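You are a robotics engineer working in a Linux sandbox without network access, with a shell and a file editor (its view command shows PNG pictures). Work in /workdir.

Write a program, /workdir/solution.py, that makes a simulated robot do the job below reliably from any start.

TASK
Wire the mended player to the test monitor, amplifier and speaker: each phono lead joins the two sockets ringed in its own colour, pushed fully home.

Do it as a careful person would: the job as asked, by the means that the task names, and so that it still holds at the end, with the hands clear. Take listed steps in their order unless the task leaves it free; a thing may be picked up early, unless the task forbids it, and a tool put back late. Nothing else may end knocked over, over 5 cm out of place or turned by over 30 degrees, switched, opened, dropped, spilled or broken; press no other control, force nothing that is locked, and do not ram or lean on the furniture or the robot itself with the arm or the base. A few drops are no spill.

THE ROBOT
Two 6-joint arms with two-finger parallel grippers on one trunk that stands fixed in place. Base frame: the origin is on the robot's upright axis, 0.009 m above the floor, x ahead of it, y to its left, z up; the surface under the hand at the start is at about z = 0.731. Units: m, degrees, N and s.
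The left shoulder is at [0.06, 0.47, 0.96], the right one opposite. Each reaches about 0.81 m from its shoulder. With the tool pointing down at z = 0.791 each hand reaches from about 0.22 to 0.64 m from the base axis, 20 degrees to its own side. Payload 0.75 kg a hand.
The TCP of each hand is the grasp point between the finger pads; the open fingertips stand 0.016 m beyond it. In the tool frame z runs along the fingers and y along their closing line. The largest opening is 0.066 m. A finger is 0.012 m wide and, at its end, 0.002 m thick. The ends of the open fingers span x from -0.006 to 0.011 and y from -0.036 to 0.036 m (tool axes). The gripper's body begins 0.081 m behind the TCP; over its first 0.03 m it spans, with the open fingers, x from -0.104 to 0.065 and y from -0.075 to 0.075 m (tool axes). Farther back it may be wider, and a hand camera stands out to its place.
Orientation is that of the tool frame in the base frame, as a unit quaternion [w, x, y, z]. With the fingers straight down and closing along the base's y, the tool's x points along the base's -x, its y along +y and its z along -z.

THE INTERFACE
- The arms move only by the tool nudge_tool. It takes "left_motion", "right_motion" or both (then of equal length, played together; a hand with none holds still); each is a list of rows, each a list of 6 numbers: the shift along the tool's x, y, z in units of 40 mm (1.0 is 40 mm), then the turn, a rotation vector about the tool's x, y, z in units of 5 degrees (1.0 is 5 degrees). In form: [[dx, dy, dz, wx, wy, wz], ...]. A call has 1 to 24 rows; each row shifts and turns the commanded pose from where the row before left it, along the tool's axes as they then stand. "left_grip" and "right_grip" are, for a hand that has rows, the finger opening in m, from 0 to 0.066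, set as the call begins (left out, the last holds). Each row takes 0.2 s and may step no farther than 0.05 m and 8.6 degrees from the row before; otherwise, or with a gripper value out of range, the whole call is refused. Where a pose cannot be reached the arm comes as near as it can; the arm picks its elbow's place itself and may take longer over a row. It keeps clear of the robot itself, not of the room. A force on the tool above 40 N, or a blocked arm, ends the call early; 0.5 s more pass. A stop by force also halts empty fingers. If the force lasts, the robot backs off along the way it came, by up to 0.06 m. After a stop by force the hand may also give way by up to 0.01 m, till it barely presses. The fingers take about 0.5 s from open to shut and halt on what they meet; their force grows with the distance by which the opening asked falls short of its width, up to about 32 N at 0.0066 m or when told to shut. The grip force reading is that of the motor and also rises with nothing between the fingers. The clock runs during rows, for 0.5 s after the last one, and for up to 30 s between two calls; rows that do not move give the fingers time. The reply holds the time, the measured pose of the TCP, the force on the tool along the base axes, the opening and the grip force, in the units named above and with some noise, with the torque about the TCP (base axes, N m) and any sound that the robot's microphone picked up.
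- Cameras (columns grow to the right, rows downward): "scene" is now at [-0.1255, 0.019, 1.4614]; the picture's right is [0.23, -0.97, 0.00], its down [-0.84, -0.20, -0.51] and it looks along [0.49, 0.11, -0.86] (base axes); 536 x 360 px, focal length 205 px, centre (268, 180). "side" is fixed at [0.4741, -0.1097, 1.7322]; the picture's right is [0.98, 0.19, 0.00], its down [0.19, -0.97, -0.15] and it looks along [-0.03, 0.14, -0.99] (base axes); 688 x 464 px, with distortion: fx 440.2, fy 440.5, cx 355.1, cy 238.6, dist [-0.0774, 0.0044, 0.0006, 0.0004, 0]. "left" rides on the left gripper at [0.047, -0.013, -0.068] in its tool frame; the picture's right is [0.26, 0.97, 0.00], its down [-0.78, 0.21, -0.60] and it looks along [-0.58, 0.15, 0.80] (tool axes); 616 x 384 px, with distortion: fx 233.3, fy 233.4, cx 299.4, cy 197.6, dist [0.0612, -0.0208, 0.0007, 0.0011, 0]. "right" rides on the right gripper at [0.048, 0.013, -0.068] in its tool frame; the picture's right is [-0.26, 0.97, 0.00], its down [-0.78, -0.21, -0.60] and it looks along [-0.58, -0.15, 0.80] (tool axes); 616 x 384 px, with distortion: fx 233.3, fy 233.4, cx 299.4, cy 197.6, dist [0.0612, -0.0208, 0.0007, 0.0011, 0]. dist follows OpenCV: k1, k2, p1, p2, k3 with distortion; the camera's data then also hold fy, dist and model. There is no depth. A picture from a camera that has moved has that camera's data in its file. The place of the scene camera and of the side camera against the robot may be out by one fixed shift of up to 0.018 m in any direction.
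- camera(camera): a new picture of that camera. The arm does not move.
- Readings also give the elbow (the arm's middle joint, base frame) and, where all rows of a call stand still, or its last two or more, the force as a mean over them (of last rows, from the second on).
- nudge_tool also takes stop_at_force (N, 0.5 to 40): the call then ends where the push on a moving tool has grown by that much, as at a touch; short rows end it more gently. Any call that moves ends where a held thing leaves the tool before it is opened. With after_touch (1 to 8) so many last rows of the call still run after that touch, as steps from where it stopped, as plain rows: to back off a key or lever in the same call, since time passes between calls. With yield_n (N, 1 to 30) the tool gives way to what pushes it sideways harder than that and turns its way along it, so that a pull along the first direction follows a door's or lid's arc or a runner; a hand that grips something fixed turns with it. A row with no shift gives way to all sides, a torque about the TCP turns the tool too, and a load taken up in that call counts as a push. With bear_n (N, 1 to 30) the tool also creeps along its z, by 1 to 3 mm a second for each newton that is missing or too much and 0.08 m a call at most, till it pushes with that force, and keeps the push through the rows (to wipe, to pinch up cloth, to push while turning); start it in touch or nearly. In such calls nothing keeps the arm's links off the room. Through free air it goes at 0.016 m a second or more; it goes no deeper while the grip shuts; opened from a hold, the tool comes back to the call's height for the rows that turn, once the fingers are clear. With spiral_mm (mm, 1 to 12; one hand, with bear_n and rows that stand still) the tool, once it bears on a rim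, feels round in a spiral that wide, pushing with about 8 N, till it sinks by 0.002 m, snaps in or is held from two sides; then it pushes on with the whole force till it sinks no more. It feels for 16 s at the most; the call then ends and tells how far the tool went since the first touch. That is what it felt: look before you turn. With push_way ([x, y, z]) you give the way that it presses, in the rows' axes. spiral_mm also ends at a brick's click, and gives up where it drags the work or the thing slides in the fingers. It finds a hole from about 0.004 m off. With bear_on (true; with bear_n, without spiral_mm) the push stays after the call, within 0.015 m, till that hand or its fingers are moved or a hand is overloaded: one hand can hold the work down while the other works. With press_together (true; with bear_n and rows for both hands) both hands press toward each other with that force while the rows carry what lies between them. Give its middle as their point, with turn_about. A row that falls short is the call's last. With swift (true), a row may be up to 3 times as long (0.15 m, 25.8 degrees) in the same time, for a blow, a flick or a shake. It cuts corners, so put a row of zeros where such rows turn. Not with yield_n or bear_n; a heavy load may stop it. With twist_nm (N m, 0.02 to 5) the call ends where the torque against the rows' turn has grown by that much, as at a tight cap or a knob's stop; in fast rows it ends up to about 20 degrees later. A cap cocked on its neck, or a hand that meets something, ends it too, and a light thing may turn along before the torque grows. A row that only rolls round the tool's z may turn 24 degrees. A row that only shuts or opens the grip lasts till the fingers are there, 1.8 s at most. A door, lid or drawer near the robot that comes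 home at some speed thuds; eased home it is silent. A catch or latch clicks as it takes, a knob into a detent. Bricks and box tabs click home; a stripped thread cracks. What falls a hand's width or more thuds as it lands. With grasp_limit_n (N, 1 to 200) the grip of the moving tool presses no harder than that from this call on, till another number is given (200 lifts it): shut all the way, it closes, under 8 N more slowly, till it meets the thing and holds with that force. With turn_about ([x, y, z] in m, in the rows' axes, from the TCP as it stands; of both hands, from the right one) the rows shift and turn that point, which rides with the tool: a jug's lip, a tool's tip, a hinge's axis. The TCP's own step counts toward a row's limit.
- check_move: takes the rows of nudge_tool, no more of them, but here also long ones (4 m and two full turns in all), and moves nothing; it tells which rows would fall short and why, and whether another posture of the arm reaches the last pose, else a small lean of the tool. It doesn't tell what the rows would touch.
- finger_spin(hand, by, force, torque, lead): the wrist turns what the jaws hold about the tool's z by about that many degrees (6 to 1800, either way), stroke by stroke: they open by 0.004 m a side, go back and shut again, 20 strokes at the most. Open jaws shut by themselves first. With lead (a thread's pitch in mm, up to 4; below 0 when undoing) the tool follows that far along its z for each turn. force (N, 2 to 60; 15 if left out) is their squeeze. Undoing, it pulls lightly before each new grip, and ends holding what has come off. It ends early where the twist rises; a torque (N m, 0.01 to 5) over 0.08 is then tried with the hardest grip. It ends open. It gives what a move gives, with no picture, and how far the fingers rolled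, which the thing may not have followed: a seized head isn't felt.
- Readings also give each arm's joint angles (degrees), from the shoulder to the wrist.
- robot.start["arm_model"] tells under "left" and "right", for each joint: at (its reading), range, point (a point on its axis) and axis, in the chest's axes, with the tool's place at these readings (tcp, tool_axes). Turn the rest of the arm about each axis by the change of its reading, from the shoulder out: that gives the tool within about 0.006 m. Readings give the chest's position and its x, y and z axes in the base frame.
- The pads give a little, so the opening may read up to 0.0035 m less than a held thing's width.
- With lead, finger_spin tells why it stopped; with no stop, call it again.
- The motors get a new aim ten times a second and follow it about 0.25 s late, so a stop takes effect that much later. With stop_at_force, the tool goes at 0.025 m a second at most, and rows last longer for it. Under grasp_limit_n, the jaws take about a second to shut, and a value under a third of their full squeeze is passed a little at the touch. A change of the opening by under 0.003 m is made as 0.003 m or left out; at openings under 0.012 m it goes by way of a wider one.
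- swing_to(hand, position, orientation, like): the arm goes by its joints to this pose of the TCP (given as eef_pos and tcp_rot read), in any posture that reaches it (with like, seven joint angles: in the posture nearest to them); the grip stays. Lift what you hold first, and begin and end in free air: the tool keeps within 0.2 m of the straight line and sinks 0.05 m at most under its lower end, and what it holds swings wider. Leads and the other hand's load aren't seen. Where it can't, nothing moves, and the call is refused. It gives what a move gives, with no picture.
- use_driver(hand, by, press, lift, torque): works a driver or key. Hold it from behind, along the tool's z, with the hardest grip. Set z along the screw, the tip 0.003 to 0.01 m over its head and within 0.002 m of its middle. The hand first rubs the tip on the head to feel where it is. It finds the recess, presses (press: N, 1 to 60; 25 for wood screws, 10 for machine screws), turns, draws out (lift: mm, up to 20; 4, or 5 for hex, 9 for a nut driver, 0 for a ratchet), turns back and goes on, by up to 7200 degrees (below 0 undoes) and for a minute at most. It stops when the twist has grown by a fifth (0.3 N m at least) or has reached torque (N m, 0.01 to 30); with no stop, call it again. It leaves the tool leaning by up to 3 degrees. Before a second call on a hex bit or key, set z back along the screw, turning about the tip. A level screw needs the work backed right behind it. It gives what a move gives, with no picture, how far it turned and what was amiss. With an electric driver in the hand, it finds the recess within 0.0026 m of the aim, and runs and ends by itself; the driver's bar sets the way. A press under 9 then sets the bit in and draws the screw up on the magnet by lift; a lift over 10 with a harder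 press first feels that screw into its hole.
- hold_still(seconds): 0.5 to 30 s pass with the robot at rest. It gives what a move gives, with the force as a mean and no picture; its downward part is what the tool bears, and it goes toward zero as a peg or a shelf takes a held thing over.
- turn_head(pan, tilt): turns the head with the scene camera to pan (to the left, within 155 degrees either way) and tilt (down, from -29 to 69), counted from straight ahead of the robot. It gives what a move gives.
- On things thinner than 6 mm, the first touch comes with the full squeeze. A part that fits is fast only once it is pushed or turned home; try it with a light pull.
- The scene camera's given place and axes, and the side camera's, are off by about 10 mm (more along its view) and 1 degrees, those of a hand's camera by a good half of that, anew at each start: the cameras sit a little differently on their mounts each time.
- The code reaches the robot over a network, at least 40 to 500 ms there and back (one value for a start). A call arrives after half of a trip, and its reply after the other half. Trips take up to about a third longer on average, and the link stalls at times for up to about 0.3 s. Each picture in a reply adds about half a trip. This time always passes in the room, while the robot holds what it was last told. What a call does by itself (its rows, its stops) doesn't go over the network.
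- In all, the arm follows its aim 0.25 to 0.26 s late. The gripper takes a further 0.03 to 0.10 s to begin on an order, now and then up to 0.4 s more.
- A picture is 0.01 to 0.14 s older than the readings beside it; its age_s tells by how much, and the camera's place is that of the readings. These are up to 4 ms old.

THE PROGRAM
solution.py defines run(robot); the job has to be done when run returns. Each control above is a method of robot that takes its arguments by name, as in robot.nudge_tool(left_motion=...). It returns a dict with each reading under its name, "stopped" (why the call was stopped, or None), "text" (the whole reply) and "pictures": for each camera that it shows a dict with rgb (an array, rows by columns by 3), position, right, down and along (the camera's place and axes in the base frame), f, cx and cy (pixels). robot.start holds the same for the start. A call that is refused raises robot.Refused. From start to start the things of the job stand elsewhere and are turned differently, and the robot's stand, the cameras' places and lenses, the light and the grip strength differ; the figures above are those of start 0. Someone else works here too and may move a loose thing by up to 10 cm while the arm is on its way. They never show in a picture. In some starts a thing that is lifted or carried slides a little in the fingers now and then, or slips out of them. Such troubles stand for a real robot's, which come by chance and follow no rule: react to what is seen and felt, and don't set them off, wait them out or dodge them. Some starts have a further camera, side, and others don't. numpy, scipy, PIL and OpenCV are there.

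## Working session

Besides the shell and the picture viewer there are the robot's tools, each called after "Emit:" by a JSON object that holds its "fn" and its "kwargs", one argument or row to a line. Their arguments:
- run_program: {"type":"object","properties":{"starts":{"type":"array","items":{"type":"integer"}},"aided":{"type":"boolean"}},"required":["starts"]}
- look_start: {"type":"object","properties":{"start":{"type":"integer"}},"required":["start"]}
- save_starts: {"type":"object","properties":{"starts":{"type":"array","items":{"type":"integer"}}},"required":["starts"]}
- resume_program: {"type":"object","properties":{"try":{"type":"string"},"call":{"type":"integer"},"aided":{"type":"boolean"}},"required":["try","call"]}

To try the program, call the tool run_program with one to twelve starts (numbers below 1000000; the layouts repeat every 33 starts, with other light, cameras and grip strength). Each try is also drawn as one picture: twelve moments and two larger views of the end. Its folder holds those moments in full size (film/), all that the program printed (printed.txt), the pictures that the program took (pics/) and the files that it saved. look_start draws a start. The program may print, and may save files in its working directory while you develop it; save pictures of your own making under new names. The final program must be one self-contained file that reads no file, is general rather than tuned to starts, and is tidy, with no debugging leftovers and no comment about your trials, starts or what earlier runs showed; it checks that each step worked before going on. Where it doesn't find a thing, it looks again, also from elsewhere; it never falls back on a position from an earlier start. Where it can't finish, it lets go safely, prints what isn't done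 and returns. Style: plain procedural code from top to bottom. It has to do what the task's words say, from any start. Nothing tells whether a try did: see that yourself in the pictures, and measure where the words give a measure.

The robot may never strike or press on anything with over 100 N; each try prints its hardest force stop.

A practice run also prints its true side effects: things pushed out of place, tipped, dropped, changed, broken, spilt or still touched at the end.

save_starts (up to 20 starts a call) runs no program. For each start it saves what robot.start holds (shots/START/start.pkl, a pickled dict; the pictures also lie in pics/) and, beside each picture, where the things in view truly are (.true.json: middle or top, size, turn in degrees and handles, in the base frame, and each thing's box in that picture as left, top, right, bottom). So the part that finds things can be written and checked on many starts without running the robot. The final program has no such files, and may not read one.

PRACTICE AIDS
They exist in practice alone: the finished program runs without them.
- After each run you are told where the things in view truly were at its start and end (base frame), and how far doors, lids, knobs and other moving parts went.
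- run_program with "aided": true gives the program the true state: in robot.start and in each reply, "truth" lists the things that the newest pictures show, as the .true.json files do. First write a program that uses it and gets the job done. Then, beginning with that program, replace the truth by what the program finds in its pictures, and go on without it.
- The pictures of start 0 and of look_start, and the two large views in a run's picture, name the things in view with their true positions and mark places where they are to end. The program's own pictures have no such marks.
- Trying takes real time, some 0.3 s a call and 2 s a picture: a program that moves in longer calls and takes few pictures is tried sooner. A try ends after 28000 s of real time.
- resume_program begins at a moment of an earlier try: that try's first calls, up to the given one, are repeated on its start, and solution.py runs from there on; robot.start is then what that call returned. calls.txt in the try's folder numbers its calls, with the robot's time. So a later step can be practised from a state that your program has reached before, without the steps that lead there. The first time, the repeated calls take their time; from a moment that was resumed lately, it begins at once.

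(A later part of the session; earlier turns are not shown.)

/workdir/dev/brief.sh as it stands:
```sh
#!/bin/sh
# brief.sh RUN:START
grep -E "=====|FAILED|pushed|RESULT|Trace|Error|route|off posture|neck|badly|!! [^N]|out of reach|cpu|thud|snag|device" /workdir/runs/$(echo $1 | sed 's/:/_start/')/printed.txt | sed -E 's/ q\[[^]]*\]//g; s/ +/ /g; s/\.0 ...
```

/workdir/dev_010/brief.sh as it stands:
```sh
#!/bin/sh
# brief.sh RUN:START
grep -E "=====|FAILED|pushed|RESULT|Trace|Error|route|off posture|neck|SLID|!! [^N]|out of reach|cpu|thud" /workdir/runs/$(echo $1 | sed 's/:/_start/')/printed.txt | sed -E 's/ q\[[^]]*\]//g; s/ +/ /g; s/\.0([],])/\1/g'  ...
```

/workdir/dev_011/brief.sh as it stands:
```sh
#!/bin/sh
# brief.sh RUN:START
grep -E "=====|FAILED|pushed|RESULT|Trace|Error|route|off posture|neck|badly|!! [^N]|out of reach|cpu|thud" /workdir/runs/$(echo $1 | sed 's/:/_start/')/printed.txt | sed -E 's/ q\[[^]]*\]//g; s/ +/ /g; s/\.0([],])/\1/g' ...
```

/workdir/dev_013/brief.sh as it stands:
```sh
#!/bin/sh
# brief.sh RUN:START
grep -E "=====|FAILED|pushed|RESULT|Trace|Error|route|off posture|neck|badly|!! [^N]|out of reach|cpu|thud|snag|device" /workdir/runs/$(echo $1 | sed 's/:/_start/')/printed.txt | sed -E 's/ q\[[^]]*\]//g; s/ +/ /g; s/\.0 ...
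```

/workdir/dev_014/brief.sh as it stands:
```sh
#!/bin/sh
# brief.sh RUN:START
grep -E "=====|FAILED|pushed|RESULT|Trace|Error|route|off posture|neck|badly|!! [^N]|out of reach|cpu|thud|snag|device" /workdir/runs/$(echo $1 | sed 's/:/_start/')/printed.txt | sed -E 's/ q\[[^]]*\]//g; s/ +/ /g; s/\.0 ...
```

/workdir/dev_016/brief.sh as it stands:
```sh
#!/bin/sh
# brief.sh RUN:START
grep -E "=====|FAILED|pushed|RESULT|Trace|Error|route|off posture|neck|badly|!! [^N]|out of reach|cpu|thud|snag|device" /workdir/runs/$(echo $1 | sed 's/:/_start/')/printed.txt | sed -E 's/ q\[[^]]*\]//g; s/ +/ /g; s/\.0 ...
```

```bash
cd /workdir && cat dev/p6_handling.py
```

```text
# ---------------------------------------------------- picking up and laying down

def way_out(hand, joints, opening):
    """The free way up from a low posture: straight up if there is room, else aslant."""
    tcp, axes = forward(hand, joints)
    ways = np.array([[x, 0, 0.045] for x in (0, -0.015, 0.015, -0.035, 0.035, 0.06)])
    return max(ways, key=lambda way: min(0.012, clearances(
        hand, np.linspace(joints, moved(hand, joints, tcp + way, axes), 5)[1:], opening).min()))


def measure_lying(views, plug, within):
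    """A lying plug as the newest of these close views shows it, or None. Older ones add depth if it has lain still."""
    shots = [(view, camera_pose(view)) for view in views]
    near = [found for found in find_plugs(views[-1], [plug["colour"]])
            if length(found["centre"] - plug["centre"]) < within and found["axis"] @ plug["axis"] > 0.9]
    spread = [0.01, 0.01, 0.0005, 0.3, 0.02, 0.3]
    newest = max((fit_plug(shots[-1:], guess, spread, (0.004, 0.003, 0.002, 0.001)) for guess in [plug] + near),
                 key=lambda fit: fit["share"])
    together = fit_plug(shots, newest, [0.01, 0.01, 0.001, 0.3, 0.01, 0.5])
    DEBUG(" look", len(near), (together["centre"] - plug["centre"]) * 1000, (together["centre"][2] - BENCH["table"]) * 1000, (together["axis"] - plug["axis"]) * 57, newest["share"], together["share"], together["halo"], views[-1]["opening"])
    seen = together if together["share"] > newest["share"] - 0.15 else newest
    sound = seen["share"] > 0.4 and seen["axis"] @ plug["axis"] > 0.9 and seen["centre"][2] > BENCH["table"] + 0.002
    return seen if sound and length(seen["centre"] - plug["centre"]) < within else None


def in_room(view, held):
    """A held plug's centre and axis in the base frame when this picture was taken."""
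    tcp, axes = corrected(view["hand"], ARM[view["hand"]]["errors"], view["joints"], view["tcp"], view["axes"])
    return tcp + axes @ held["centre"], axes @ held["axis"]


def measure_held(view, held):
    """The plug between the fingers, in the tool frame, allowing for its having slid or tilted."""
    frame, fits = plug_frame(held["axis"]), []
    for ahead, up, pitch in ((0, 0, 0), (0.005, 0, 0), (-0.005, 0, 0), (0, 0, 0.3), (0, 0, -0.3), (0, 0.003, 0), (0, -0.003, 0)):
        guess = dict(held, centre=held["centre"] + [ahead, 0, up] @ frame, axis=direction(0, pitch) @ frame)
        fits.append(fit_plug([(view, ARM[view["hand"]]["mount"])], guess, [0.001, 0.0005, 0.001, 0.01, 0.05, 0.4]))
        if fits[0]["share"] > 0.8:
            break
    f = max(fits, key=lambda fit: fit["share"] + 0.12 * (fit is fits[0])); DEBUG(" held", (f["centre"] - held["centre"]) * 1000, (f["axis"] - held["axis"]) * 57, f["share"], f["halo"], len(fits))
    return max(fits, key=lambda fit: fit["share"] + 0.12 * (fit is fits[0]))


def well_held(held, lean):
    """Whether a plug sits in the fingers squarely enough to be pushed in."""
    axes = tool_axes(0, lean)
    ahead, _, up = axes @ (held["centre"] - FINGERTIP)
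    return -0.007 < ahead < 0.011 and -0.002 < up < 0.008 and (axes @ held["axis"])[0] > np.cos(np.radians(16))


def let_go(robot, hand, opening=AJAR):
    drive(robot, hand, [], opening, pause=2)
    tcp, axes = tool_pose(hand)
    step_to(robot, hand, tcp + way_out(hand, true_joints(hand), opening), axes, stride=0.012)


def fitting_pose(pick, plug):
    """The tool's pose round a plug that may be propped up at one end, tilted with it as far as there is room."""
    hand, tilt = pick["hand"], np.degrees(plug["axis"][2]).clip(-15, 15) * np.cos(np.radians(pick["turn"]))
    for share in (1, 0.7, 0.4, 0):
        pose = grip_pose(plug, pick["lean"] + share * tilt, pick["turn"], pick["roll"])
        if clearances(hand, moved(hand, pick["joints"], *pose), pick["opening"]).min() > 0.009:
            break
    return pose


def close_in(robot, pick):
    """From above a lying plug, bring the fingers down on both sides of its barrel. Gives it as last seen, or None.

    They come down shut and open just over the barrel, so that cords which hang above it stay outside them."""
    hand, plug = pick["hand"], pick["plug"]
    drive(robot, hand, [], AJAR, pause=1)
    views = [take_picture(robot, hand)]
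    seen = measure_lying(views, plug, 0.025)
    if not seen and not plug["awkward"] and not failed_grips(plug):
        return None
    plug = seen or plug
    tcp, axes = fitting_pose(pick, plug)
    drive(robot, hand, [], 0.0, pause=1)
    settle(robot, hand, tcp + 0.015 * UP, axes, 0.0025, rounds=3)
    drive(robot, hand, [], pick["opening"], pause=1)
    for within, stops in ((0.012, ((0.013, 0.001, 3), (0, 0.0015, 4))), (0.008, ((0, 0.003, 2),))):
        views.append(take_picture(robot, hand))
        plug = measure_lying(views, plug, within) or plug
        tcp, axes = fitting_pose(pick, plug)
        for height, tolerance, rounds in stops:
            settle(robot, hand, tcp + height * UP, axes, tolerance, rounds)
            DEBUG(" at", height, (tool_pose(hand)[0] - tcp - height * UP) @ plug_frame(plug["axis"]).T * 1000, ARM[hand]["force"])
    return plug


def pick_up(robot, pick):
    """Take a lying plug by its barrel and lift it. Gives how it is held, or None."""
    hand, joints = pick["hand"], pick["joints"]
    out, (tcp, axes) = way_out(hand, joints, AJAR), forward(hand, joints)
    take_turn(robot, hand)
    plug = travel(robot, hand, moved(hand, joints, tcp + out, axes), 0.0) and close_in(robot, pick)
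    if not plug:
        return None
    drive(robot, hand, [], 0.0, pause=2)
    DEBUG(" shut", ARM[hand]["opening"] * 1000, ARM[hand]["force"])
    if not EMPTY < ARM[hand]["opening"] < OVERFULL:
        let_go(robot, hand, pick["opening"])
        return None
    tcp, axes = tool_pose(hand)
    held = dict(plug, centre=(plug["centre"] - tcp) @ axes * [1, 0, 1], axis=unit(plug["axis"] @ axes * [1, 0, 1]))
    step_to(robot, hand, tcp + out, axes, stride=0.012)
    if ARM[hand]["opening"] < EMPTY:
        let_go(robot, hand)
        return None
    seen = measure_held(take_picture(robot, hand), held)
    return seen if seen["share"] > 0.55 else held


def go_over(robot, spot, wary=True):
    """Carry the held plug to just above a place where it is to lie."""
    hand, (tcp, axes) = spot["hand"], forward(spot["hand"], spot["joints"])
    above = moved(hand, spot["joints"], tcp + way_out(hand, spot["joints"], AJAR), axes)
    return travel(robot, hand, above, wary=wary)


def lay_down(robot, pick, spot, height):
    """Let the held plug go at this height over a spot or, if a cord holds it back, halfway back to where it lay."""
    hand, plug = pick["hand"], pick["plug"]
    if (ARM[hand]["snagged"] or not spot or not go_over(robot, spot)) and ARM[hand]["opening"] > SHUT:
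        TRIED["snags"] += [plug["colour"]] * ARM[hand]["snagged"]
        halfway = plug["centre"] + (tool_pose(hand)[0] - plug["centre"]) * [0.5, 0.5, 0]
        spots = pick_options(dict(plug, centre=halfway), [(hand, pick["lean"], pick["turn"], pick["roll"])])
        spot = min(spots, key=lambda option: swing(pick["joints"], option["joints"]), default=pick)
        go_over(robot, spot, wary=False)
    if ARM[hand]["opening"] > SHUT:
        tcp, axes = forward(hand, spot["joints"])
        settle(robot, hand, tcp + height * UP, axes, 0.003)
    else:
        TRIED["snags"].append(plug["colour"])
    let_go(robot, hand)


def draw_out(robot, hand, plug):
    """Draw a held lead upward till it is free. That takes the device's weight off it instead of dragging it."""
    arm, slack, strained = ARM[hand], 0, 0
    starts = reaches(hand, *over_entry(hand, plug["entry"], DRAW_RISES[0]), AJAR)
    path = [min(starts, key=lambda start: start[0] + swing(true_joints(hand), start[1]))[1]]
    if not travel(robot, hand, path[0], wary=bool(BENCH["filled"])):
        return
    for rise in DRAW_RISES[1:]:
        tcp, axes = over_entry(hand, plug["entry"], rise)
        if any(length(tcp - seat) > 0.36 for seat in seats(plug["colour"])):
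            break
        path.append(moved(hand, path[-1], tcp, axes))
        if not drive(robot, hand, np.linspace(*path[-2:], 5)[1:] - arm["errors"][:6], pause=2):
            break
        DEBUG(" draw", rise, lag(hand) * 1000, arm["force"])
        slack = slack + 1 if lag(hand)[2] < 0.0065 and rise > plug["run"] + 0.02 else 0
        # A hard pull means that the device is tilting, which mustn't go far.
        strained += lag(hand)[2] > 0.026
        if slack == 3 or strained == 5:
            break
    drive(robot, hand, np.linspace(arm["aim"], path[-5:][0] - arm["errors"][:6], 12)[1:])


# -------------------------------------------------------------- plugging in

# Where the pin's tip is held, from its socket: back, toward the arm's own side and up.
TO_SEE_RING = np.array([[0.019, 0.022, 0.06], [0.019, 0.045, 0.045], [0.019, -0.04, 0.055], [0.045, 0.01, 0.075]])
TO_SEE_PLUG = np.array([[0.014, 0.024, 0.002], [0.014, -0.032, 0.002], [0.04, 0.015, 0.002]])


def push_pose(push, place, held, short):
    """The tool's pose with the held plug in line with the socket, the barrel's centre this far from the ring."""
    way = direction(socket_pose(push["socket"])[1])
    axes = tool_axes(heading_of(way), push["lean"], push["roll"])
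    axes = from_rotvec(np.cross(axes @ held["axis"], way)) @ axes
    return place - short * way - axes @ held["centre"], axes


def posture_at(push, place, held, offset):
    """The posture with the pin's tip this far from its socket, or None if there is no room for it."""
    hand, (tcp, axes) = push["hand"], push_pose(push, place, held, PIN_TIP)
    way, left = axes @ held["axis"], axes[:, 1]
    joints = moved(hand, push["joints"], tcp + offset @ np.array([-way, SIDE[hand] * left, np.cross(way, left)]), axes)
    return joints if clearances(hand, joints, OVERFULL)[:len(GRIPPER)].min() > 0 else None


def views_round(robot, push, place, held, offsets):
    """Pictures, one at a time, with the held plug at these offsets from its socket."""
    hand = push["hand"]
    for offset in offsets:
        joints = posture_at(push, place, held, offset)
        if joints is not None and travel(robot, hand, joints):
            yield take_picture(robot, hand)
        if ARM[hand]["snagged"] or ARM[hand]["opening"] < EMPTY:
            break


def line_up(robot, push, held):
    """Bring the pin just in front of its socket. Gives the socket's place and the held plug, or None."""
    hand, socket = push["hand"], push["socket"]
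    for view in views_round(robot, push, socket_pose(socket)[0], held, TO_SEE_RING):
        follow_devices([view])
        expected, shots = socket_pose(socket)[0], [(view, in_room(view, held))]
        guesses = [expected] + [ring_position(ring) for ring in find_rings(view) if ring["colour"] == held["colour"]]
        fits = [fit_socket(shots, socket, guess) for guess in guesses if length(guess - expected) < 0.04]
        support, place, _ = max(fits, key=lambda fit: min(fit[0], 25))
        DEBUG(" ring", (place - expected) * 1000, support, len(guesses))
        if support >= 18:
            break
    else:
        return None
    # The plug is measured against the plain front, since the ring behind it would pass for part of it.
    for view in views_round(robot, push, place, held, TO_SEE_PLUG):
        seen = measure_held(view, held)
        if seen["share"] > 0.55:
            break
    else:
        return None
    if not well_held(seen, push["lean"]) or posture_at(push, place, seen, [SEATED - PIN_TIP, 0, 0]) is None:
        DEBUG(" badly held", well_held(seen, push["lean"]))
        return None
    settle(robot, hand, *push_pose(push, place, seen, PIN_TIP + 0.012), 0.002)
    shots += [(near, in_room(near, seen)) for near in (view, take_picture(robot, hand))]
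    place = fit_socket(shots, socket, place)[1]
    DEBUG(" ring", (place - expected) * 1000)
    settle(robot, hand, *push_pose(push, place, seen, PIN_TIP + 0.007), 0.001, rounds=10)
    return (place, seen) if ARM[hand]["opening"] > EMPTY else None


def push_home(robot, hand, home, way):
    """Push straight toward this place of the TCP, then ease off. Gives the outcome:
    "home" if the plug snapped in, "missed" if the pin didn't enter, "tipped" if the hand lurched, or else "stuck".

    The soft arm would sag under a plain push, so travel that fails to happen is turned into
    the joint deflections that give a force along the way alone."""
    arm, stride = ARM[hand], 0.002
    slopes = jacobian(hand, true_joints(hand))[:3]
    per_newton = way @ slopes / STIFFNESS
    give = way @ slopes @ per_newton
    snaps, load, asked, steps_left, outcome = arm["snaps"], 0.0, 0.0, 12, "stuck"
    depth = (tool_pose(hand)[0] - home) @ way
    for step in range(90):
        off = tool_pose(hand)[0] - home
        gained, depth = off @ way - depth, off @ way
        ahead, *sways = (joint_step(hand, true_joints(hand), line, np.zeros(3)) for line in plug_frame(way))
        short = max(asked - gained, -load * give) if step > 1 else 0
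        load += short / give
        firm = load > 27 or length(arm["force"]) > 33
        steps_left -= 4 * (arm["snaps"] > snaps) + firm
        if depth < -0.0075 and (load > 13 or abs(off[2]) > 0.0045):
            outcome = "missed"
        elif gained > 0.008 or abs(off[2]) > 0.0045:
            outcome = "tipped"
        KEEP('push', hand=hand, depth=depth + 0.011, aside=off - depth * way, way=way, est=load, snapped=arm["snaps"] > snaps)
        if outcome != "stuck" or steps_left <= 0 or depth > 0.025:
            break
        asked = 0 if firm else stride
        steer = 0.4 * (plug_frame(way)[1:] @ off * [load < 4, 1]) @ sways
        aim = arm["aim"] + (asked - short) * ahead + short / give * per_newton - steer
        if step == 0:
            arm["preload"] = STICTION * np.clip(2 * ahead, -1, 1)
        if load > 4:
            sway = sways[step % 2] * (0.0007 + 0.00004 * load)
            done = drive(robot, hand, aim + np.outer([1, 1, -1, -1, 0], sway), pause=1)
        else:
            done = drive(robot, hand, [aim], pause=1, lead=0)
        if not done:
            break
    DEBUG(" pushed", step, depth * 1000, load, arm["force"], "home" if arm["snaps"] > snaps else outcome)
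    ease_off(robot, hand)
    return "home" if arm["snaps"] > snaps else outcome


def look_at_socket(view, socket, swivel=0.1):
    """What a picture shows of a socket: "empty", "filled" or None if it is unclear.

    Also gives how far a plug stands proud, and notes where the device now is, for a push may have turned it."""
    follow_devices([view])
    (expected, yaw), camera, colour = socket_pose(socket), camera_pose(view), SOCKET_COLOUR[socket]
    way = direction(yaw)
    if any(ring["colour"] == colour and length(ring_position(ring) - expected) < 0.025 for ring in find_rings(view)):
        return "empty", 0

    def standing(place, spread):
        guesses = [dict(colour=colour, centre=place - (SEATED + run) * way, axis=way, halo=0)
                   for run in (0, 0.005, 0.01, -0.005)]
        return max((fit_plug([(view, camera)], guess, spread) for guess in guesses), key=lambda fit: fit["share"])

    for aside in (0, 0.007, -0.007, 0.014, -0.014):
        plug = standing(expected + aside * plug_frame(way)[1], [0.005, 0.005, 0.0005, 0.03, 0.02, 0.4])
        if plug["share"] > 0.45:
            break
    else:
        DEBUG(" socket", socket, "no plug", SEAT(socket))
        return None, 0
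    support, place, heading = max((fit_socket([(view, (plug["centre"], plug["axis"]))], socket, guess, swivel)
                                   for guess in (expected, plug["centre"] + SEATED * way)), key=lambda fit: fit[0])
    plug = standing(place, [0.005, 0.0003, 0.00005, 0.01, 0.005, 0.4])
    proud = (place - plug["centre"]) @ way - SEATED
    DEBUG(" socket", socket, (place - expected) * 1000, (heading - yaw) * 57.3, support, "proud", proud * 1000, plug["share"], SEAT(socket))
    if support < 15 or plug["share"] < 0.4:
        return None, 0
    turned = support > 24 and abs(heading - yaw) > 0.04
    BENCH["devices"][SOCKET_DEVICE[socket]] = device_pose(socket, place, heading if turned else yaw)
    return "filled", proud


def grip_in_socket(robot, socket, proud):
    """Shut the fingers squarely round a plug that stands proud of its socket. Gives the hand, or None."""
    push = min(push_options(socket), key=lambda option: option["cost"], default=None)
    if not push:
        return None
    hand, leaned = push["hand"], tool_axes(0, push["lean"])
    TRIED["pushes"].append((socket, hand, push["lean"]))
    held = dict(centre=FINGERTIP + [0.003, 0, 0.004] @ leaned, axis=leaned[0])
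    tcp, axes = push_pose(push, socket_pose(socket)[0], held, SEATED + proud)
    take_turn(robot, hand)
    if not travel(robot, hand, moved(hand, push["joints"], tcp + 0.035 * UP, axes), AJAR):
        return None
    look_at_socket(take_picture(robot, hand), socket)
    settle(robot, hand, *push_pose(push, socket_pose(socket)[0], held, SEATED + proud), 0.001)
    drive(robot, hand, [], 0.0, pause=2)
    DEBUG(" regrip", ARM[hand]["opening"] * 1000); take_picture(robot, hand)
    return hand


def press_in(robot, socket, proud):
    """Push a plug that is in its socket once more, and note how it then sits."""
    was_home = BENCH["filled"].pop(socket, None) == "home"
    hand = grip_in_socket(robot, socket, proud)
    BENCH["filled"][socket] = "stuck"
    if not hand:
        return
    way, opening = direction(socket_pose(socket)[1]), ARM[hand]["opening"]
    snapped = EMPTY < opening < OVERFULL and push_home(robot, hand, tool_pose(hand)[0] + proud * way, way) == "home"
    let_go(robot, hand)
    seen, proud = look_at_socket(take_picture(robot, hand), socket)
    if seen == "empty" or not seen and opening < SHUT:
        del BENCH["filled"][socket]
    elif snapped or was_home and seen and proud < 0.001:
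        BENCH["filled"][socket] = "home"


def plug_in(robot, push, held):
    """Push the held plug into its socket and let go. False if it didn't enter and is still held, or was lost."""
    hand, socket = push["hand"], push["socket"]
    way = direction(socket_pose(socket)[1])
    lined_up = line_up(robot, push, held)
    if not lined_up:
        return False
    home, axes = push_pose(push, *lined_up, SEATED)
    outcome = push_home(robot, hand, home, way)
    if outcome == "tipped":
        # Backing off with a plug that is in after all would drag the device along.
        seen = measure_held(take_picture(robot, hand), lined_up[1])
        outcome = "stuck" if seen["share"] > 0.4 and well_held(seen, push["lean"]) else "missed"
    if outcome == "missed":
        step_to(robot, hand, tool_pose(hand)[0] - 0.02 * way, axes)
        DEBUG(" missed"); take_picture(robot, hand)
        return False
    # A device that was pushed back lies as far beyond its old place as the hand went.
    slid = max((tool_pose(hand)[0] - home) @ way - 0.003, 0)
    BENCH["devices"][SOCKET_DEVICE[socket], :2] += (lined_up[0] - socket_pose(socket)[0] + slid * way)[:2]
    let_go(robot, hand)
    BENCH["filled"][socket] = outcome
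    if look_at_socket(take_picture(robot, hand), socket)[0] == "empty":
        del BENCH["filled"][socket]
    return True
```

```bash
cd /workdir && cat dev/p7_task.py dev/debug.py
```

```text
# ------------------------------------------------------------------ the job

# Where a hand looks for the sockets, round by round: its x, its y to its own side, heading and lean.
FIRST_LOOKS = (((0.3, 0.16, -60, 10), (0.3, 0.13, 0, 38), (0.3, 0.3, 0, 36)),
               ((0.34, 0.4, -10, 40), (0.34, 0.22, 20, 40), (0.34, 0.16, -25, 45)),
               ((0.28, 0.16, -40, 25), (0.28, 0.24, 0, 20), (0.32, 0.36, 25, 30)))
# Where it looks for plugs: how far from the robot to the devices (0 to 1), its y, heading and lean.
MAT_LOOKS = (((0.5, 0.1, -90, 0), (0.5, 0.24, -90, 0)),
             ((0.5, 0.05, 0, -10), (0.5, 0.2, 0, -10), (0.3, 0.42, 0, -10), (0.5, 0.38, -90, 0)),
             ((0, 0.04, -90, 0), (0, 0.18, -90, 0), (0, 0.32, -90, 0),
              (0.8, 0.42, 0, 10), (0.8, 0.26, 0, 10), (0.8, 0.1, 0, 10)))


def look_from(robot, hand, poses):
    """A picture from one of these poses, as a list that is empty if none can be reached."""
    return [take_picture(robot, hand)] if go_to(robot, hand, poses) else []


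def look_at_mat(robot, hand, looks):
    """Pictures from these places over the mat, each from as low as the hand can be there."""
    views = []
    for share, y, heading, lean in looks:
        x, axes = 0.28 + share * (BENCH["row"][0] - 0.36), tool_axes(np.radians(heading * SIDE[hand]), lean)
        views += look_from(robot, hand, [([x, y * SIDE[hand], z], axes) for z in (0.89, 0.92, 0.95)])
    return views


def look_toward(robot, hand, socket, turn, lean, back, up):
    """A picture of a socket from a little way off, as a list like that of look_from."""
    place, yaw = socket_pose(socket)
    heading = yaw + np.radians(turn * SIDE[hand])
    stands = [place - (back + more) * direction(heading) + (up + more) * UP for more in (0, 0.02, 0.04)]
    return look_from(robot, hand, [(stand, tool_axes(heading, lean)) for stand in stands])


def look_at_devices(robot, hand, swivel=0):
    """Pictures of the sockets on a hand's own side of the bench."""
    stands = ((swivel, 45, 0.1, 0.07), (swivel, 35, 0.08, 0.07), (swivel - 45, 30, 0.13, 0.09))
    return [view for socket, stand in zip(SOCKETS[::SIDE[hand]], stands)
            for view in look_toward(robot, hand, socket, *stand)]


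def get_ready(robot):
    for hand in HANDS:
        arm, picture = ARM[hand], robot.start["pictures"][hand]
        arm.update(errors=np.zeros(12), pin=FINGERTIP, snaps=0, snagged=False)
        restart_command(hand, robot.start)
        mount = (picture["position"] - arm["tcp"]) @ arm["axes"], arm["axes"].T @ picture_axes(picture)
        arm.update(given_mount=mount, mount=mount)
    # Till they have been seen, the arms keep clear of a row of devices that stands as near as it can.
    BENCH.update({"devices": np.c_[np.full(4, 0.42), DEVICE_PLACE, np.zeros(4)], "row": np.array([0.42, 0, 0]),
                  "height": 0.78, "table": 0.74, "filled": {}, "at work": None})


def survey(robot):
    """Find the sockets, and calibrate the cameras and the arms on them. False if the devices aren't found."""
    views = {hand: [] for hand in HANDS}

    def rings():
        return [ring for hand in HANDS for view in views[hand] for ring in find_rings(view)]

    for looks in FIRST_LOOKS:
        for hand in sorted(HANDS, key=lambda hand: abs(ARM[hand]["tcp"][1])):
            for x, y, heading, lean in looks:
                axes = tool_axes(np.radians(heading * SIDE[hand]), lean)
                views[hand] += look_from(robot, hand, [([x, y * SIDE[hand], 0.94], axes)])
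            fit_mount(hand, views[hand])
        if guess_bench(rings()):
            break
    else:
        return False
    calibrate(rings(), 0.08)
    calibrate(rings(), 0.04)
    for swivel in (0, 20, -20):
        for hand in HANDS:
            take_turn(robot, hand)
            views[hand] += look_at_devices(robot, hand, swivel) + look_at_mat(robot, hand, MAT_LOOKS[0])
            fit_mount(hand, views[hand])
        found = {SOCKET_DEVICE[socket] for _, socket in calibrate(rings(), 0.04)}
        for h in HANDS: DEBUG(h, len(views[h]), ARM[h]['errors'] * np.repeat([57.3, 57.3, 1000, 57.3], 3), (ARM[h]['mount'][0] - ARM[h]['given_mount'][0]) * 1000)
        if len(found) == len(DEVICE_NAMES):
            return True
    return False


def distinct(sightings, wanted):
    """The first of these sightings that are of different plugs, up to the wanted number of each colour."""
    plugs = []
    for plug in sightings:
        gaps = [length(plug["centre"] - other["centre"]) for other in plugs if other["colour"] == plug["colour"]]
        if len(gaps) < wanted[plug["colour"]] and min(gaps, default=1) > 0.014:
            plugs.append(plug)
    return plugs


def scan(robot, views):
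    """Add to these views from one place after another till every loose plug has been seen."""
    wanted = collections.Counter(SOCKET_COLOUR[socket] for socket in SOCKETS if socket not in BENCH["filled"])
    first, second = sorted(HANDS, key=lambda hand: hand != BENCH["at work"])
    sightings = [plug for view in views for plug in find_plugs(view, wanted)]
    for stage, hand in enumerate((first, second, second, first, first, second)):
        take_turn(robot, hand)
        fresh = look_at_mat(robot, hand, MAT_LOOKS[stage // 2])
        views += fresh
        follow_devices(views)
        sightings += [plug for view in fresh for plug in find_plugs(view, wanted)]
        sightings.sort(key=lambda plug: plug["doubt"])
        # Where a pick has failed, the plug may not lie flat as one picture makes it seem.
        plugs = distinct([plug for plug in sightings if not failed_grips(plug)], wanted)
        if stage in (3, 5):
            for colour in (wanted - collections.Counter(plug["colour"] for plug in plugs)).elements():
                plugs += search_space(views, colour, plugs, 0.12 if stage == 3 else 0)
        if len(plugs) == wanted.total() and (stage or BENCH["filled"]):
            break
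    plugs, top, grid = distinct(plugs + sightings, wanted), top_view(views), mat_grid(0.003)
    cords = np.max([thin_image(top, colour, 9) for colour in COLOURS], 0) > 0.08
    BENCH["clutter"] = grid[cords & (gap_to_devices(grid) > 0.01)][::2]
    for plug in plugs:
        plug["entry"], plug["run"] = cord_entry(top, plug)
    DEBUG("scan", len(plugs), "of", wanted.total(), " ".join("%s(%.0f,%.0f,%.0f%s%s%s)" % (p["colour"][0], *p["centre"][:2] * 1000, heading_of(p["axis"]) * 57.3, " c%.1f" % p["crowded"] if p["crowded"] > 0.05 else "", " u%.2f" % p["run"] if p["run"] < 0.4 else "", " A" * p["awkward"]) for p in plugs))
    return plugs


def put_back(robot, plugs, pick):
    """Lay down a plug that may have tipped in the fingers, with room for its length under them."""
    hand = pick["hand"]
    if ARM[hand]["opening"] > SHUT:
        lay_down(robot, pick, free_spot([dict(pick, joints=true_joints(hand))], plugs, open_pushes())[2], 0.02)


def do_job(robot, plugs, pick, target):
    """Take a plug to its socket or to a better place to lie; with no target, draw its lead free."""
    hand, plug, snags = pick["hand"], pick["plug"], len(TRIED["snags"])
    DEBUG("=====", *describe(pick), "->", *(describe(target) if target else ["DRAW"]))
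    held = pick_up(robot, pick)
    if not held:
        TRIED["picks"].append((plug["centre"], (hand, pick["turn"])))
        DEBUG("FAILED pick")
        return
    TRIED["picks"] = [entry for entry in TRIED["picks"] if length(entry[0] - plug["centre"]) > 0.02]
    TRIED["moves"].append(plug["colour"])
    ARM[hand]["pin"] = held["centre"] + PIN_TIP * held["axis"]
    if not target:
        TRIED["draws"].append(plug["colour"])
        draw_out(robot, hand, plug)
        put_back(robot, plugs, pick)
    elif "socket" not in target:
        lay_down(robot, pick, target, 0.002 + 0.025 * abs(plug["axis"][2]))
    elif not plug_in(robot, target, held):
        TRIED["pushes"].append((target["socket"], hand, target["lean"]))
        DEBUG("FAILED push")
        put_back(robot, plugs, pick)
    ARM[hand]["pin"] = FINGERTIP
    if not target or len(TRIED["snags"]) > snags:
        follow_devices(look_at_devices(robot, hand))
    elif BENCH["filled"].get(target.get("socket")) == "stuck":
        check_socket(robot, target["socket"])


def check_socket(robot, socket):
    """Look at a socket aslant, note what is in it, and press in a plug that stands proud. Gives the views."""
    hand, views = "left" if socket_pose(socket)[0][1] > 0 else "right", []
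    state, seen, proud = BENCH["filled"].get(socket), None, 0
    take_turn(robot, hand)
    for turn in (-50, 45, 0, -25, 20):
        for view in look_toward(robot, hand, socket, turn, 25, 0.075, 0.045):
            seen, proud = look_at_socket(view, socket, swivel=0.001)
            views.append(view)
        DEBUG(" check", socket, turn, seen)
        if seen:
            break
    if seen == "empty":
        BENCH["filled"].pop(socket, None)
    elif state == "stuck" or seen and (proud > 0.005 or not state):
        press_in(robot, socket, max(proud, 0.003))
    return views


def unfinished():
    return [socket for socket in SOCKETS if BENCH["filled"].get(socket) != "home"]


def stand_down(robot):
    """After an error, let go of any plug just over the mat."""
    reply = robot.hold_still(seconds=1)
    for hand in HANDS:
        restart_command(hand, reply)
        if SHUT < ARM[hand]["opening"] < OVERFULL:
            tcp, axes = tool_pose(hand)
            step_to(robot, hand, tcp - max(tcp[2] - BENCH["table"] - 0.06, 0) * UP, axes)
            let_go(robot, hand)
        ARM[hand]["pin"] = FINGERTIP


def wire_up(robot):
    """Do one job after another, looking afresh before each, till a check finds every plug home."""
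    checks, views = 0, []
    for _ in range(36):
        plugs = scan(robot, views) if len(BENCH["filled"]) < len(SOCKETS) else []
        draw, views = choose_draw(plugs), []
        pick, target = (draw, None) if draw else choose_job(plugs)
        if pick:
            do_job(robot, plugs, pick, target)
            continue
        for socket in SOCKETS if BENCH["at work"] == "left" else SOCKETS[::-1]:
            views += check_socket(robot, socket)
        checks += 1
        if checks == 3 or not unfinished():
            break


def run(robot):
    get_ready(robot)
    surveyed = False
    for _ in range(3):
        try:
            surveyed = surveyed or survey(robot)
            if surveyed:
                wire_up(robot)
            else:
                print("The sockets of the four devices could not be found.")
            break
        except (robot.Refused, ValueError, cv2.error) as error:
            print("A step was broken off:", error)
            DEBUG(_tb.format_exc())
            stand_down(robot)
    if BENCH["at work"]:
        park(robot, BENCH["at work"])
    for socket in unfinished():
        print(f"Not done: no plug is home in the {DEVICE_NAMES[SOCKET_DEVICE[socket]]}'s "
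              f"{SOCKET_COLOUR[socket]} socket.")
    DEBUG("RESULT", BENCH["filled"])


# ---- dev-only logging
import time as _tm, pickle as _pk, traceback as _tb
np.set_printoptions(precision=1, suppress=True, linewidth=200)
LOG = []; TRUTH = {}; NCALL = [0]
def DEBUG(*a): print('[%d]' % NCALL[0], *[round(float(x), 3) if isinstance(x, (float, np.floating)) else x for x in a])
def KEEP(kind, **k):
    import copy
    LOG.append(dict(kind=kind, call=NCALL[0], arm=copy.deepcopy(ARM), bench=copy.deepcopy({a: b for a, b in BENCH.items() if a not in ('clutter',)}), truth=TRUTH.get('all'), **k))
_V = [0]
def VARIANT():
    _V[0] += 1; return 27
def SEAT(socket):
    T = TRUTH.get('all') or []
    d = [t for t in T if DEVICE_NAMES[SOCKET_DEVICE[socket]] in t['name']]
    if not d: return ''
    F = plug_frame(direction(np.radians(d[0]['yaw'] + 90)))
    P = [((np.array(t['centre']) - d[0]['centre']) @ F.T - [-[.1014, .105, .105, .1045][SOCKET_DEVICE[socket]], SOCKET_OFFSET[socket], 0.036 - d[0]['size'][2] / 2], t['tilt']) for t in T if t['name'] == SOCKET_COLOUR[socket] + ' phono plug']
    if not P: return ''
    p = min(P, key=lambda p: length(p[0]))
    return 'TRUE %s tilt %d' % (p[0] * 1000, p[1])
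class _R:
    def __init__(s, r): s._r = r; s.start = r.start; s.Refused = r.Refused
    def __getattr__(s, n):
        f = getattr(s._r, n)
        def g(**k):
            r = f(**k); NCALL[0] += 1
            if NCALL[0] > 1900: raise RuntimeError('too long')
            if n == 'camera':
                TRUTH['all'] = r.get('truth'); TRUTH['raw'] = r['pictures'][k['camera']]['rgb']
            else:
                extra = [l for l in r['text'].split('\n') if l and not l.startswith(('left_', 'right_', 'chest', 'head', 't:', 'left joints allow', 'right joints allow', 'stops so far'))]
                if r.get('stopped') or extra: DEBUG('  !!', r.get('stopped'), extra)
            return r
        return g
_tp = take_picture
def take_picture(robot, hand):
    v = _tp(robot, hand); v['id'] = NCALL[0]
    KEEP('view', view={k: x for k, x in v.items() if k != 'rgb'}, scale=float(v['rgb'].mean() / TRUTH['raw'].mean()))
    return v
_run = run
def run(robot):
    try: _run(_R(robot))
    except Exception: print(_tb.format_exc())
    DEBUG('cpu', _tm.process_time()); KEEP('end'); _pk.dump(LOG, open('log.pkl', 'wb')); print(' ' * 3000)
def describe(o): return "%s %s/%s/%s c%.1f q%s" % (o["hand"], o["lean"], o.get("turn"), o["roll"], o["cost"], np.degrees(o["joints"]).round().astype(int)), o.get("socket") if "socket" in o else (o["plug"]["colour"], (o["plug"]["centre"][:2] * 1000).round().tolist(), round(heading_of(o["plug"]["axis"]) * 57.3))
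```

```bash
cd /workdir && for d in runs/017_start*; do echo "== $d"; grep " socket " $d/printed.txt | tail -8 | sed -E 's/.*socket ([0-9]).*proud ([-0-9.]+).*TRUE \[ *([-0-9.]+) .*tilt (.*)/\1:\2|\3|\4/' | tr '\n' ' '; echo; done; sh dev/brief.sh 017:41 150
```

```text
== runs/017_start13
7:-1.813|0.9|90 6:0.493|-1.4|91 5:-1.22|-0.4|91 4:-1.459|-0.2|90 3:-0.94|0.5|91 2:-0.781|-0.4|91 1:0.438|-1.1|91 0:0.06|-0.1|90 
== runs/017_start17
4:-0.392|0.7|91 3:-0.623|-0.5|90 [1109]  socket 2 no plug TRUE [-0.3  0.3 -0.5] tilt 91 [1111]  socket 2 no plug TRUE [-0.3  0.3 -0.5] tilt 91 [1113]  socket 2 no plug TRUE [-0.3  0.3 -0.5] tilt 91 [1117]  socket 2 no plug TRUE [-0.3  0.3 -0.5] tilt 91 1:0.579|0.|91 0:1.202|-0.3|89 
== runs/017_start26
7:-0.343|0.1|90 6:-0.354|-0.1|90 5:-0.341|0.5|91 4:-0.263|0.7|91 3:-0.685|-0.4|89 2:-0.393|0.7|91 1:0.186|1.|91 0:0.609|0.5|91 
== runs/017_start29
0:-0.015|0.6|90 1:0.419|-0.7|91 2:-1.454|-0.5|88 3:-0.818|-0.5|91 4:-0.998|-0.6|90 5:-1.266|-0.3|90 6:-0.425|0.8|91 7:0.402|0.8|91 
== runs/017_start35
0:0.122|0.5|91 1:1.45|-0.7|92 2:-1.173|-0.6|90 3:-0.322|-0.5|91 4:-0.494|0.5|91 5:-0.365|0.5|90 6:0.383|0.4|91 7:0.761|0.1|92 
== runs/017_start37
0:-1.833|0.8|88 1:0.163|-0.3|90 2:-0.518|0.2|91 3:-0.561|0.3|92 4:-2.04|-0.5|88 5:-0.715|-0.4|89 6:-0.177|-0.6|91 7:-1.014|0.5|89 
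== runs/017_start39
7:-0.324|1.2|90 6:-0.4|-0.2|91 5:1.053|-0.2|91 4:-1.174|-0.4|90 3:-1.67|-1.1|89 2:-0.651|-0.3|91 1:0.285|-0.5|91 0:0.006|0.|91 
== runs/017_start41
[1139]  socket 2 no plug TRUE [0.2 0.2 0.5] tilt 90 [1141]  socket 2 no plug TRUE [0.2 0.2 0.5] tilt 90 [1143]  socket 2 no plug TRUE [0.2 0.2 0.5] tilt 90 3:1.248|-0.7|92 4:-0.008|0.|90 5:0.542|-1.|91 6:0.464|-1.|91 7:-0.783|1.3|88 
== runs/017_start44
[1148]  socket 2 no plug TRUE [ 0.4  1.1 -0.5] tilt 91 [1150]  socket 2 no plug TRUE [ 0.4  1.1 -0.5] tilt 91 [1152]  socket 2 no plug TRUE [ 0.4  1.1 -0.5] tilt 91 3:0.111|-0.9|91 4:-0.478|-0.3|91 5:0.166|-0.5|91 6:-1.082|-0.5|90 7:-1.425|1.1|90 
== runs/017_start54
6:0.318|-0.6|91 5:-0.806|-0.4|92 4:0.555|-1.|91 4:-0.87|-1.|91 3:-1.095|0.1|91 2:-0.361|-0.2|91 1:0.241|-0.|91 0:0.372|0.5|91 
== runs/017_start64
7:-0.169|0.9|90 6:-1.114|-0.2|89 5:-0.322|-0.6|89 4:-1.339|-0.4|90 3:-0.687|0.5|91 2:-0.51|0.6|91 1:0.525|0.|91 0:-0.103|0.5|89 
== runs/017_start7
1:3.504|-3.8|91 1:-0.731|0.5|90 2:-0.574|-0.3|91 3:0.136|-1.|91 4:-0.955|-0.1|90 5:0.028|0.1|91 6:0.213|-0.3|91 7:-0.878|1.4|90 
[46] ===== left 43/20/0 c0.3 (white, [449, 53], -110) -> DRAW
[106] ===== left 35/15/0 c0.2 (yellow, [378, 32], -126) -> left 35/None/0 c0.7 1
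[175] pushed 24 2.556 15.579 [-15.7 0.2 -3.8] home
[190] ===== left 43/0/0 c0.0 (yellow, [341, 57], -126) -> left 43/None/0 c0.7 0
[252] pushed 19 2.467 13.638 [-10.6 -4.9 1.4] home
[267] ===== right 35/0/0 c0.0 (blue, [394, -144], 93) -> right 35/None/0 c0.8 6
[334] pushed 24 7.983 14.989 [-17.7 0.4 -1. ] home
[344] ===== right 43/0/0 c0.0 (blue, [339, -145], 100) -> right 43/None/0 c0.9 7
[345] !! None ["right hand out of reach, approached as far as the arm can: row 12 (row 12: the arm cant take that pose from this posture; short by 0.0
[347] !! None ["right hand out of reach, approached as far as the arm can: row 1 (row 1: the arm cant take that pose from this posture; short by 0.01 
[349] !! None ["right hand out of reach, approached as far as the arm can: row 1 (row 1: the arm cant take that pose from this posture; short by 0.01 
[350] FAILED pick
[351] !! None ["right hand out of reach, approached as far as the arm can: row 1 (row 1: the arm cant take that pose from this posture; short by 0.008
[353] !! None ["right hand out of reach, approached as far as the arm can: row 1 (row 1: the arm cant take that pose from this posture; short by 0.009
[355] !! None ["right hand out of reach, approached as far as the arm can: row 1 (row 1: the arm cant take that pose from this posture; short by 0.009
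[357] !! None ["right hand out of reach, approached as far as the arm can: row 1 (row 1: the arm cant take that pose from this posture; short by 0.015
[359] !! None ["right hand out of reach, approached as far as the arm can: row 1 (row 1: the arm cant take that pose from this posture; short by 0.015
[361] !! None ["right hand out of reach, approached as far as the arm can: row 1 (row 1: the arm cant take that pose from this posture; short by 0.016
[386] ===== right 27/0/0 c0.0 (red, [470, -39], 63) -> right 27/None/0 c2.3 5
[444] pushed 26 1.639 16.345 [-20.6 -0.4 1.2] home
[477] ===== right 35/15/0 c0.2 (red, [430, -20], 64) -> right 35/None/24 c1.9 3
[554] pushed 40 2.256 16.631 [-19. -0.9 0.8] home
[564] ===== right 43/0/0 c0.0 (blue, [353, -103], 95) -> right 43/None/0 c0.9 7
[565] !! None ["right hand out of reach, approached as far as the arm can: row 13 (row 13: the arm cant take that pose from this posture; short by 0.0
[567] !! None ["right hand out of reach, approached as far as the arm can: row 1 (row 1: the arm cant take that pose from this posture; short by 0.009
[569] !! None ["right hand out of reach, approached as far as the arm can: row 1 (row 1: the arm cant take that pose from this posture; short by 0.009
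[570] FAILED pick
[571] !! None ["right hand out of reach, approached as far as the arm can: row 1 (row 1: the arm cant take that pose from this posture; short by 0.013
[573] !! None ["right hand out of reach, approached as far as the arm can: row 1 (row 1: the arm cant take that pose from this posture; short by 0.013
[575] !! None ["right hand out of reach, approached as far as the arm can: row 1 (row 1: the arm cant take that pose from this posture; short by 0.014
[577] !! None ["right hand out of reach, approached as far as the arm can: row 1 (row 1: the arm cant take that pose from this posture; short by 0.015
[579] !! None ["right hand out of reach, approached as far as the arm can: row 1 (row 1: the arm cant take that pose from this posture; short by 0.016
[581] !! None ["right hand out of reach, approached as far as the arm can: row 1 (row 1: the arm cant take that pose from this posture; short by 0.015
[583] !! None ["right hand out of reach, approached as far as the arm can: row 1 (row 1: the arm cant take that pose from this posture; short by 0.023
[608] ===== right 0/180/0 c0.0 (blue, [352, -104], 94) -> right 0/180/0 c0.0 (blue, [338, -33], 90)
[640] ===== right 43/0/0 c0.0 (blue, [348, -32], 89) -> right 43/None/0 c0.9 7
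[715] !! stopped in row 3 (right hand): the force on the tool passed its limit at 42 N (the readings are from after the stop); the commanded pose is n
[716] pushed 32 18.536 26.484 [-10. -2.7 2.9] home
[721] !! None ["right hand out of reach, approached as far as the arm can: row 4 (row 4: the arm cant take that pose from this posture; short by 0.016
[723] !! None ["right hand out of reach, approached as far as the arm can: row 1 (row 1: the arm cant take that pose from this posture; short by 0.01 
[725] !! None ["right hand out of reach, approached as far as the arm can: row 1 (row 1: the arm cant take that pose from this posture; short by 0.012
[727] !! None ["right hand out of reach, approached as far as the arm can: row 1 (row 1: the arm cant take that pose from this posture; short by 0.006
[729] !! None ["right hand out of reach, approached as far as the arm can: row 1 (row 1: the arm cant take that pose from this posture; short by 0.006
[731] !! None ["right hand out of reach, approached as far as the arm can: row 1 (row 1: the arm cant take that pose from this posture; short by 0.006
[733] !! None [right hand out of reach, approached as far as the arm can: row 24 (row 24: joint 6 at its end (1 is at the shoulder); short by 0.008 m 
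[740] ===== left 30/0/0 c0.1 (white, [471, 52], -53) -> left 30/0/0 c1.2 (white, [438, -34], 0)
[773] ===== right 35/30/0 c1.1 (white, [442, -46], -45) -> right 35/None/0 c0.6 4
[775] !! None ["right hand out of reach, approached as far as the arm can: row 14 (row 14: the arm cant take that pose from this posture; short by 0.0
[777] !! None ["right hand out of reach, approached as far as the arm can: row 1 (row 1: the arm cant take that pose from this posture; short by 0.019
[779] !! None ["right hand out of reach, approached as far as the arm can: row 1 (row 1: the arm cant take that pose from this posture; short by 0.021
[780] FAILED pick
[808] ===== left 43/0/0 c0.0 (white, [356, 124], -55) -> left 43/None/-12 c1.7 2
[810] !! None ["left hand out of reach, approached as far as the arm can: row 13 (row 13: the arm cant take that pose from this posture; short by 0.01
[812] !! None ["left hand out of reach, approached as far as the arm can: row 1 (row 1: the arm cant take that pose from this posture; short by 0.021 
[814] !! None ["left hand out of reach, approached as far as the arm can: row 1 (row 1: the arm cant take that pose from this posture; short by 0.019 
[815] FAILED pick
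[816] !! None ["left hand out of reach, approached as far as the arm can: row 1 (row 1: the arm cant take that pose from this posture; short by 0.008 
[818] !! None ["left hand out of reach, approached as far as the arm can: row 1 (row 1: the arm cant take that pose from this posture; short by 0.008 
[847] ===== left 15/180/0 c0.0 (white, [338, 168], 113) -> left 15/180/0 c0.0 (white, [339, 47], 90)
[850] FAILED pick
[878] ===== left 30/0/0 c0.3 (white, [438, -41], -45) -> left 30/0/0 c0.0 (white, [338, -53], -30)
[929] ===== right 35/15/0 c0.5 (white, [334, -58], -55) -> right 35/None/0 c0.6 4
[989] pushed 26 0.865 13.844 [-17.3 -2. 1.4] home
[1022] ===== left 0/180/0 c0.0 (white, [366, 128], -113) -> left 0/180/0 c0.0 (white, [399, 106], -90)
[1050] ===== left 35/0/0 c0.0 (white, [395, 106], -89) -> left 35/None/-12 c0.9 2
[1123] pushed 31 4.605 15.101 [-9.9 -6.4 -0.6] home
[1157] RESULT {1: home, 0: home, 6: home, 5: home, 3: home, 7: home, 4: home, 2: home}
[1157] cpu 201.144
```

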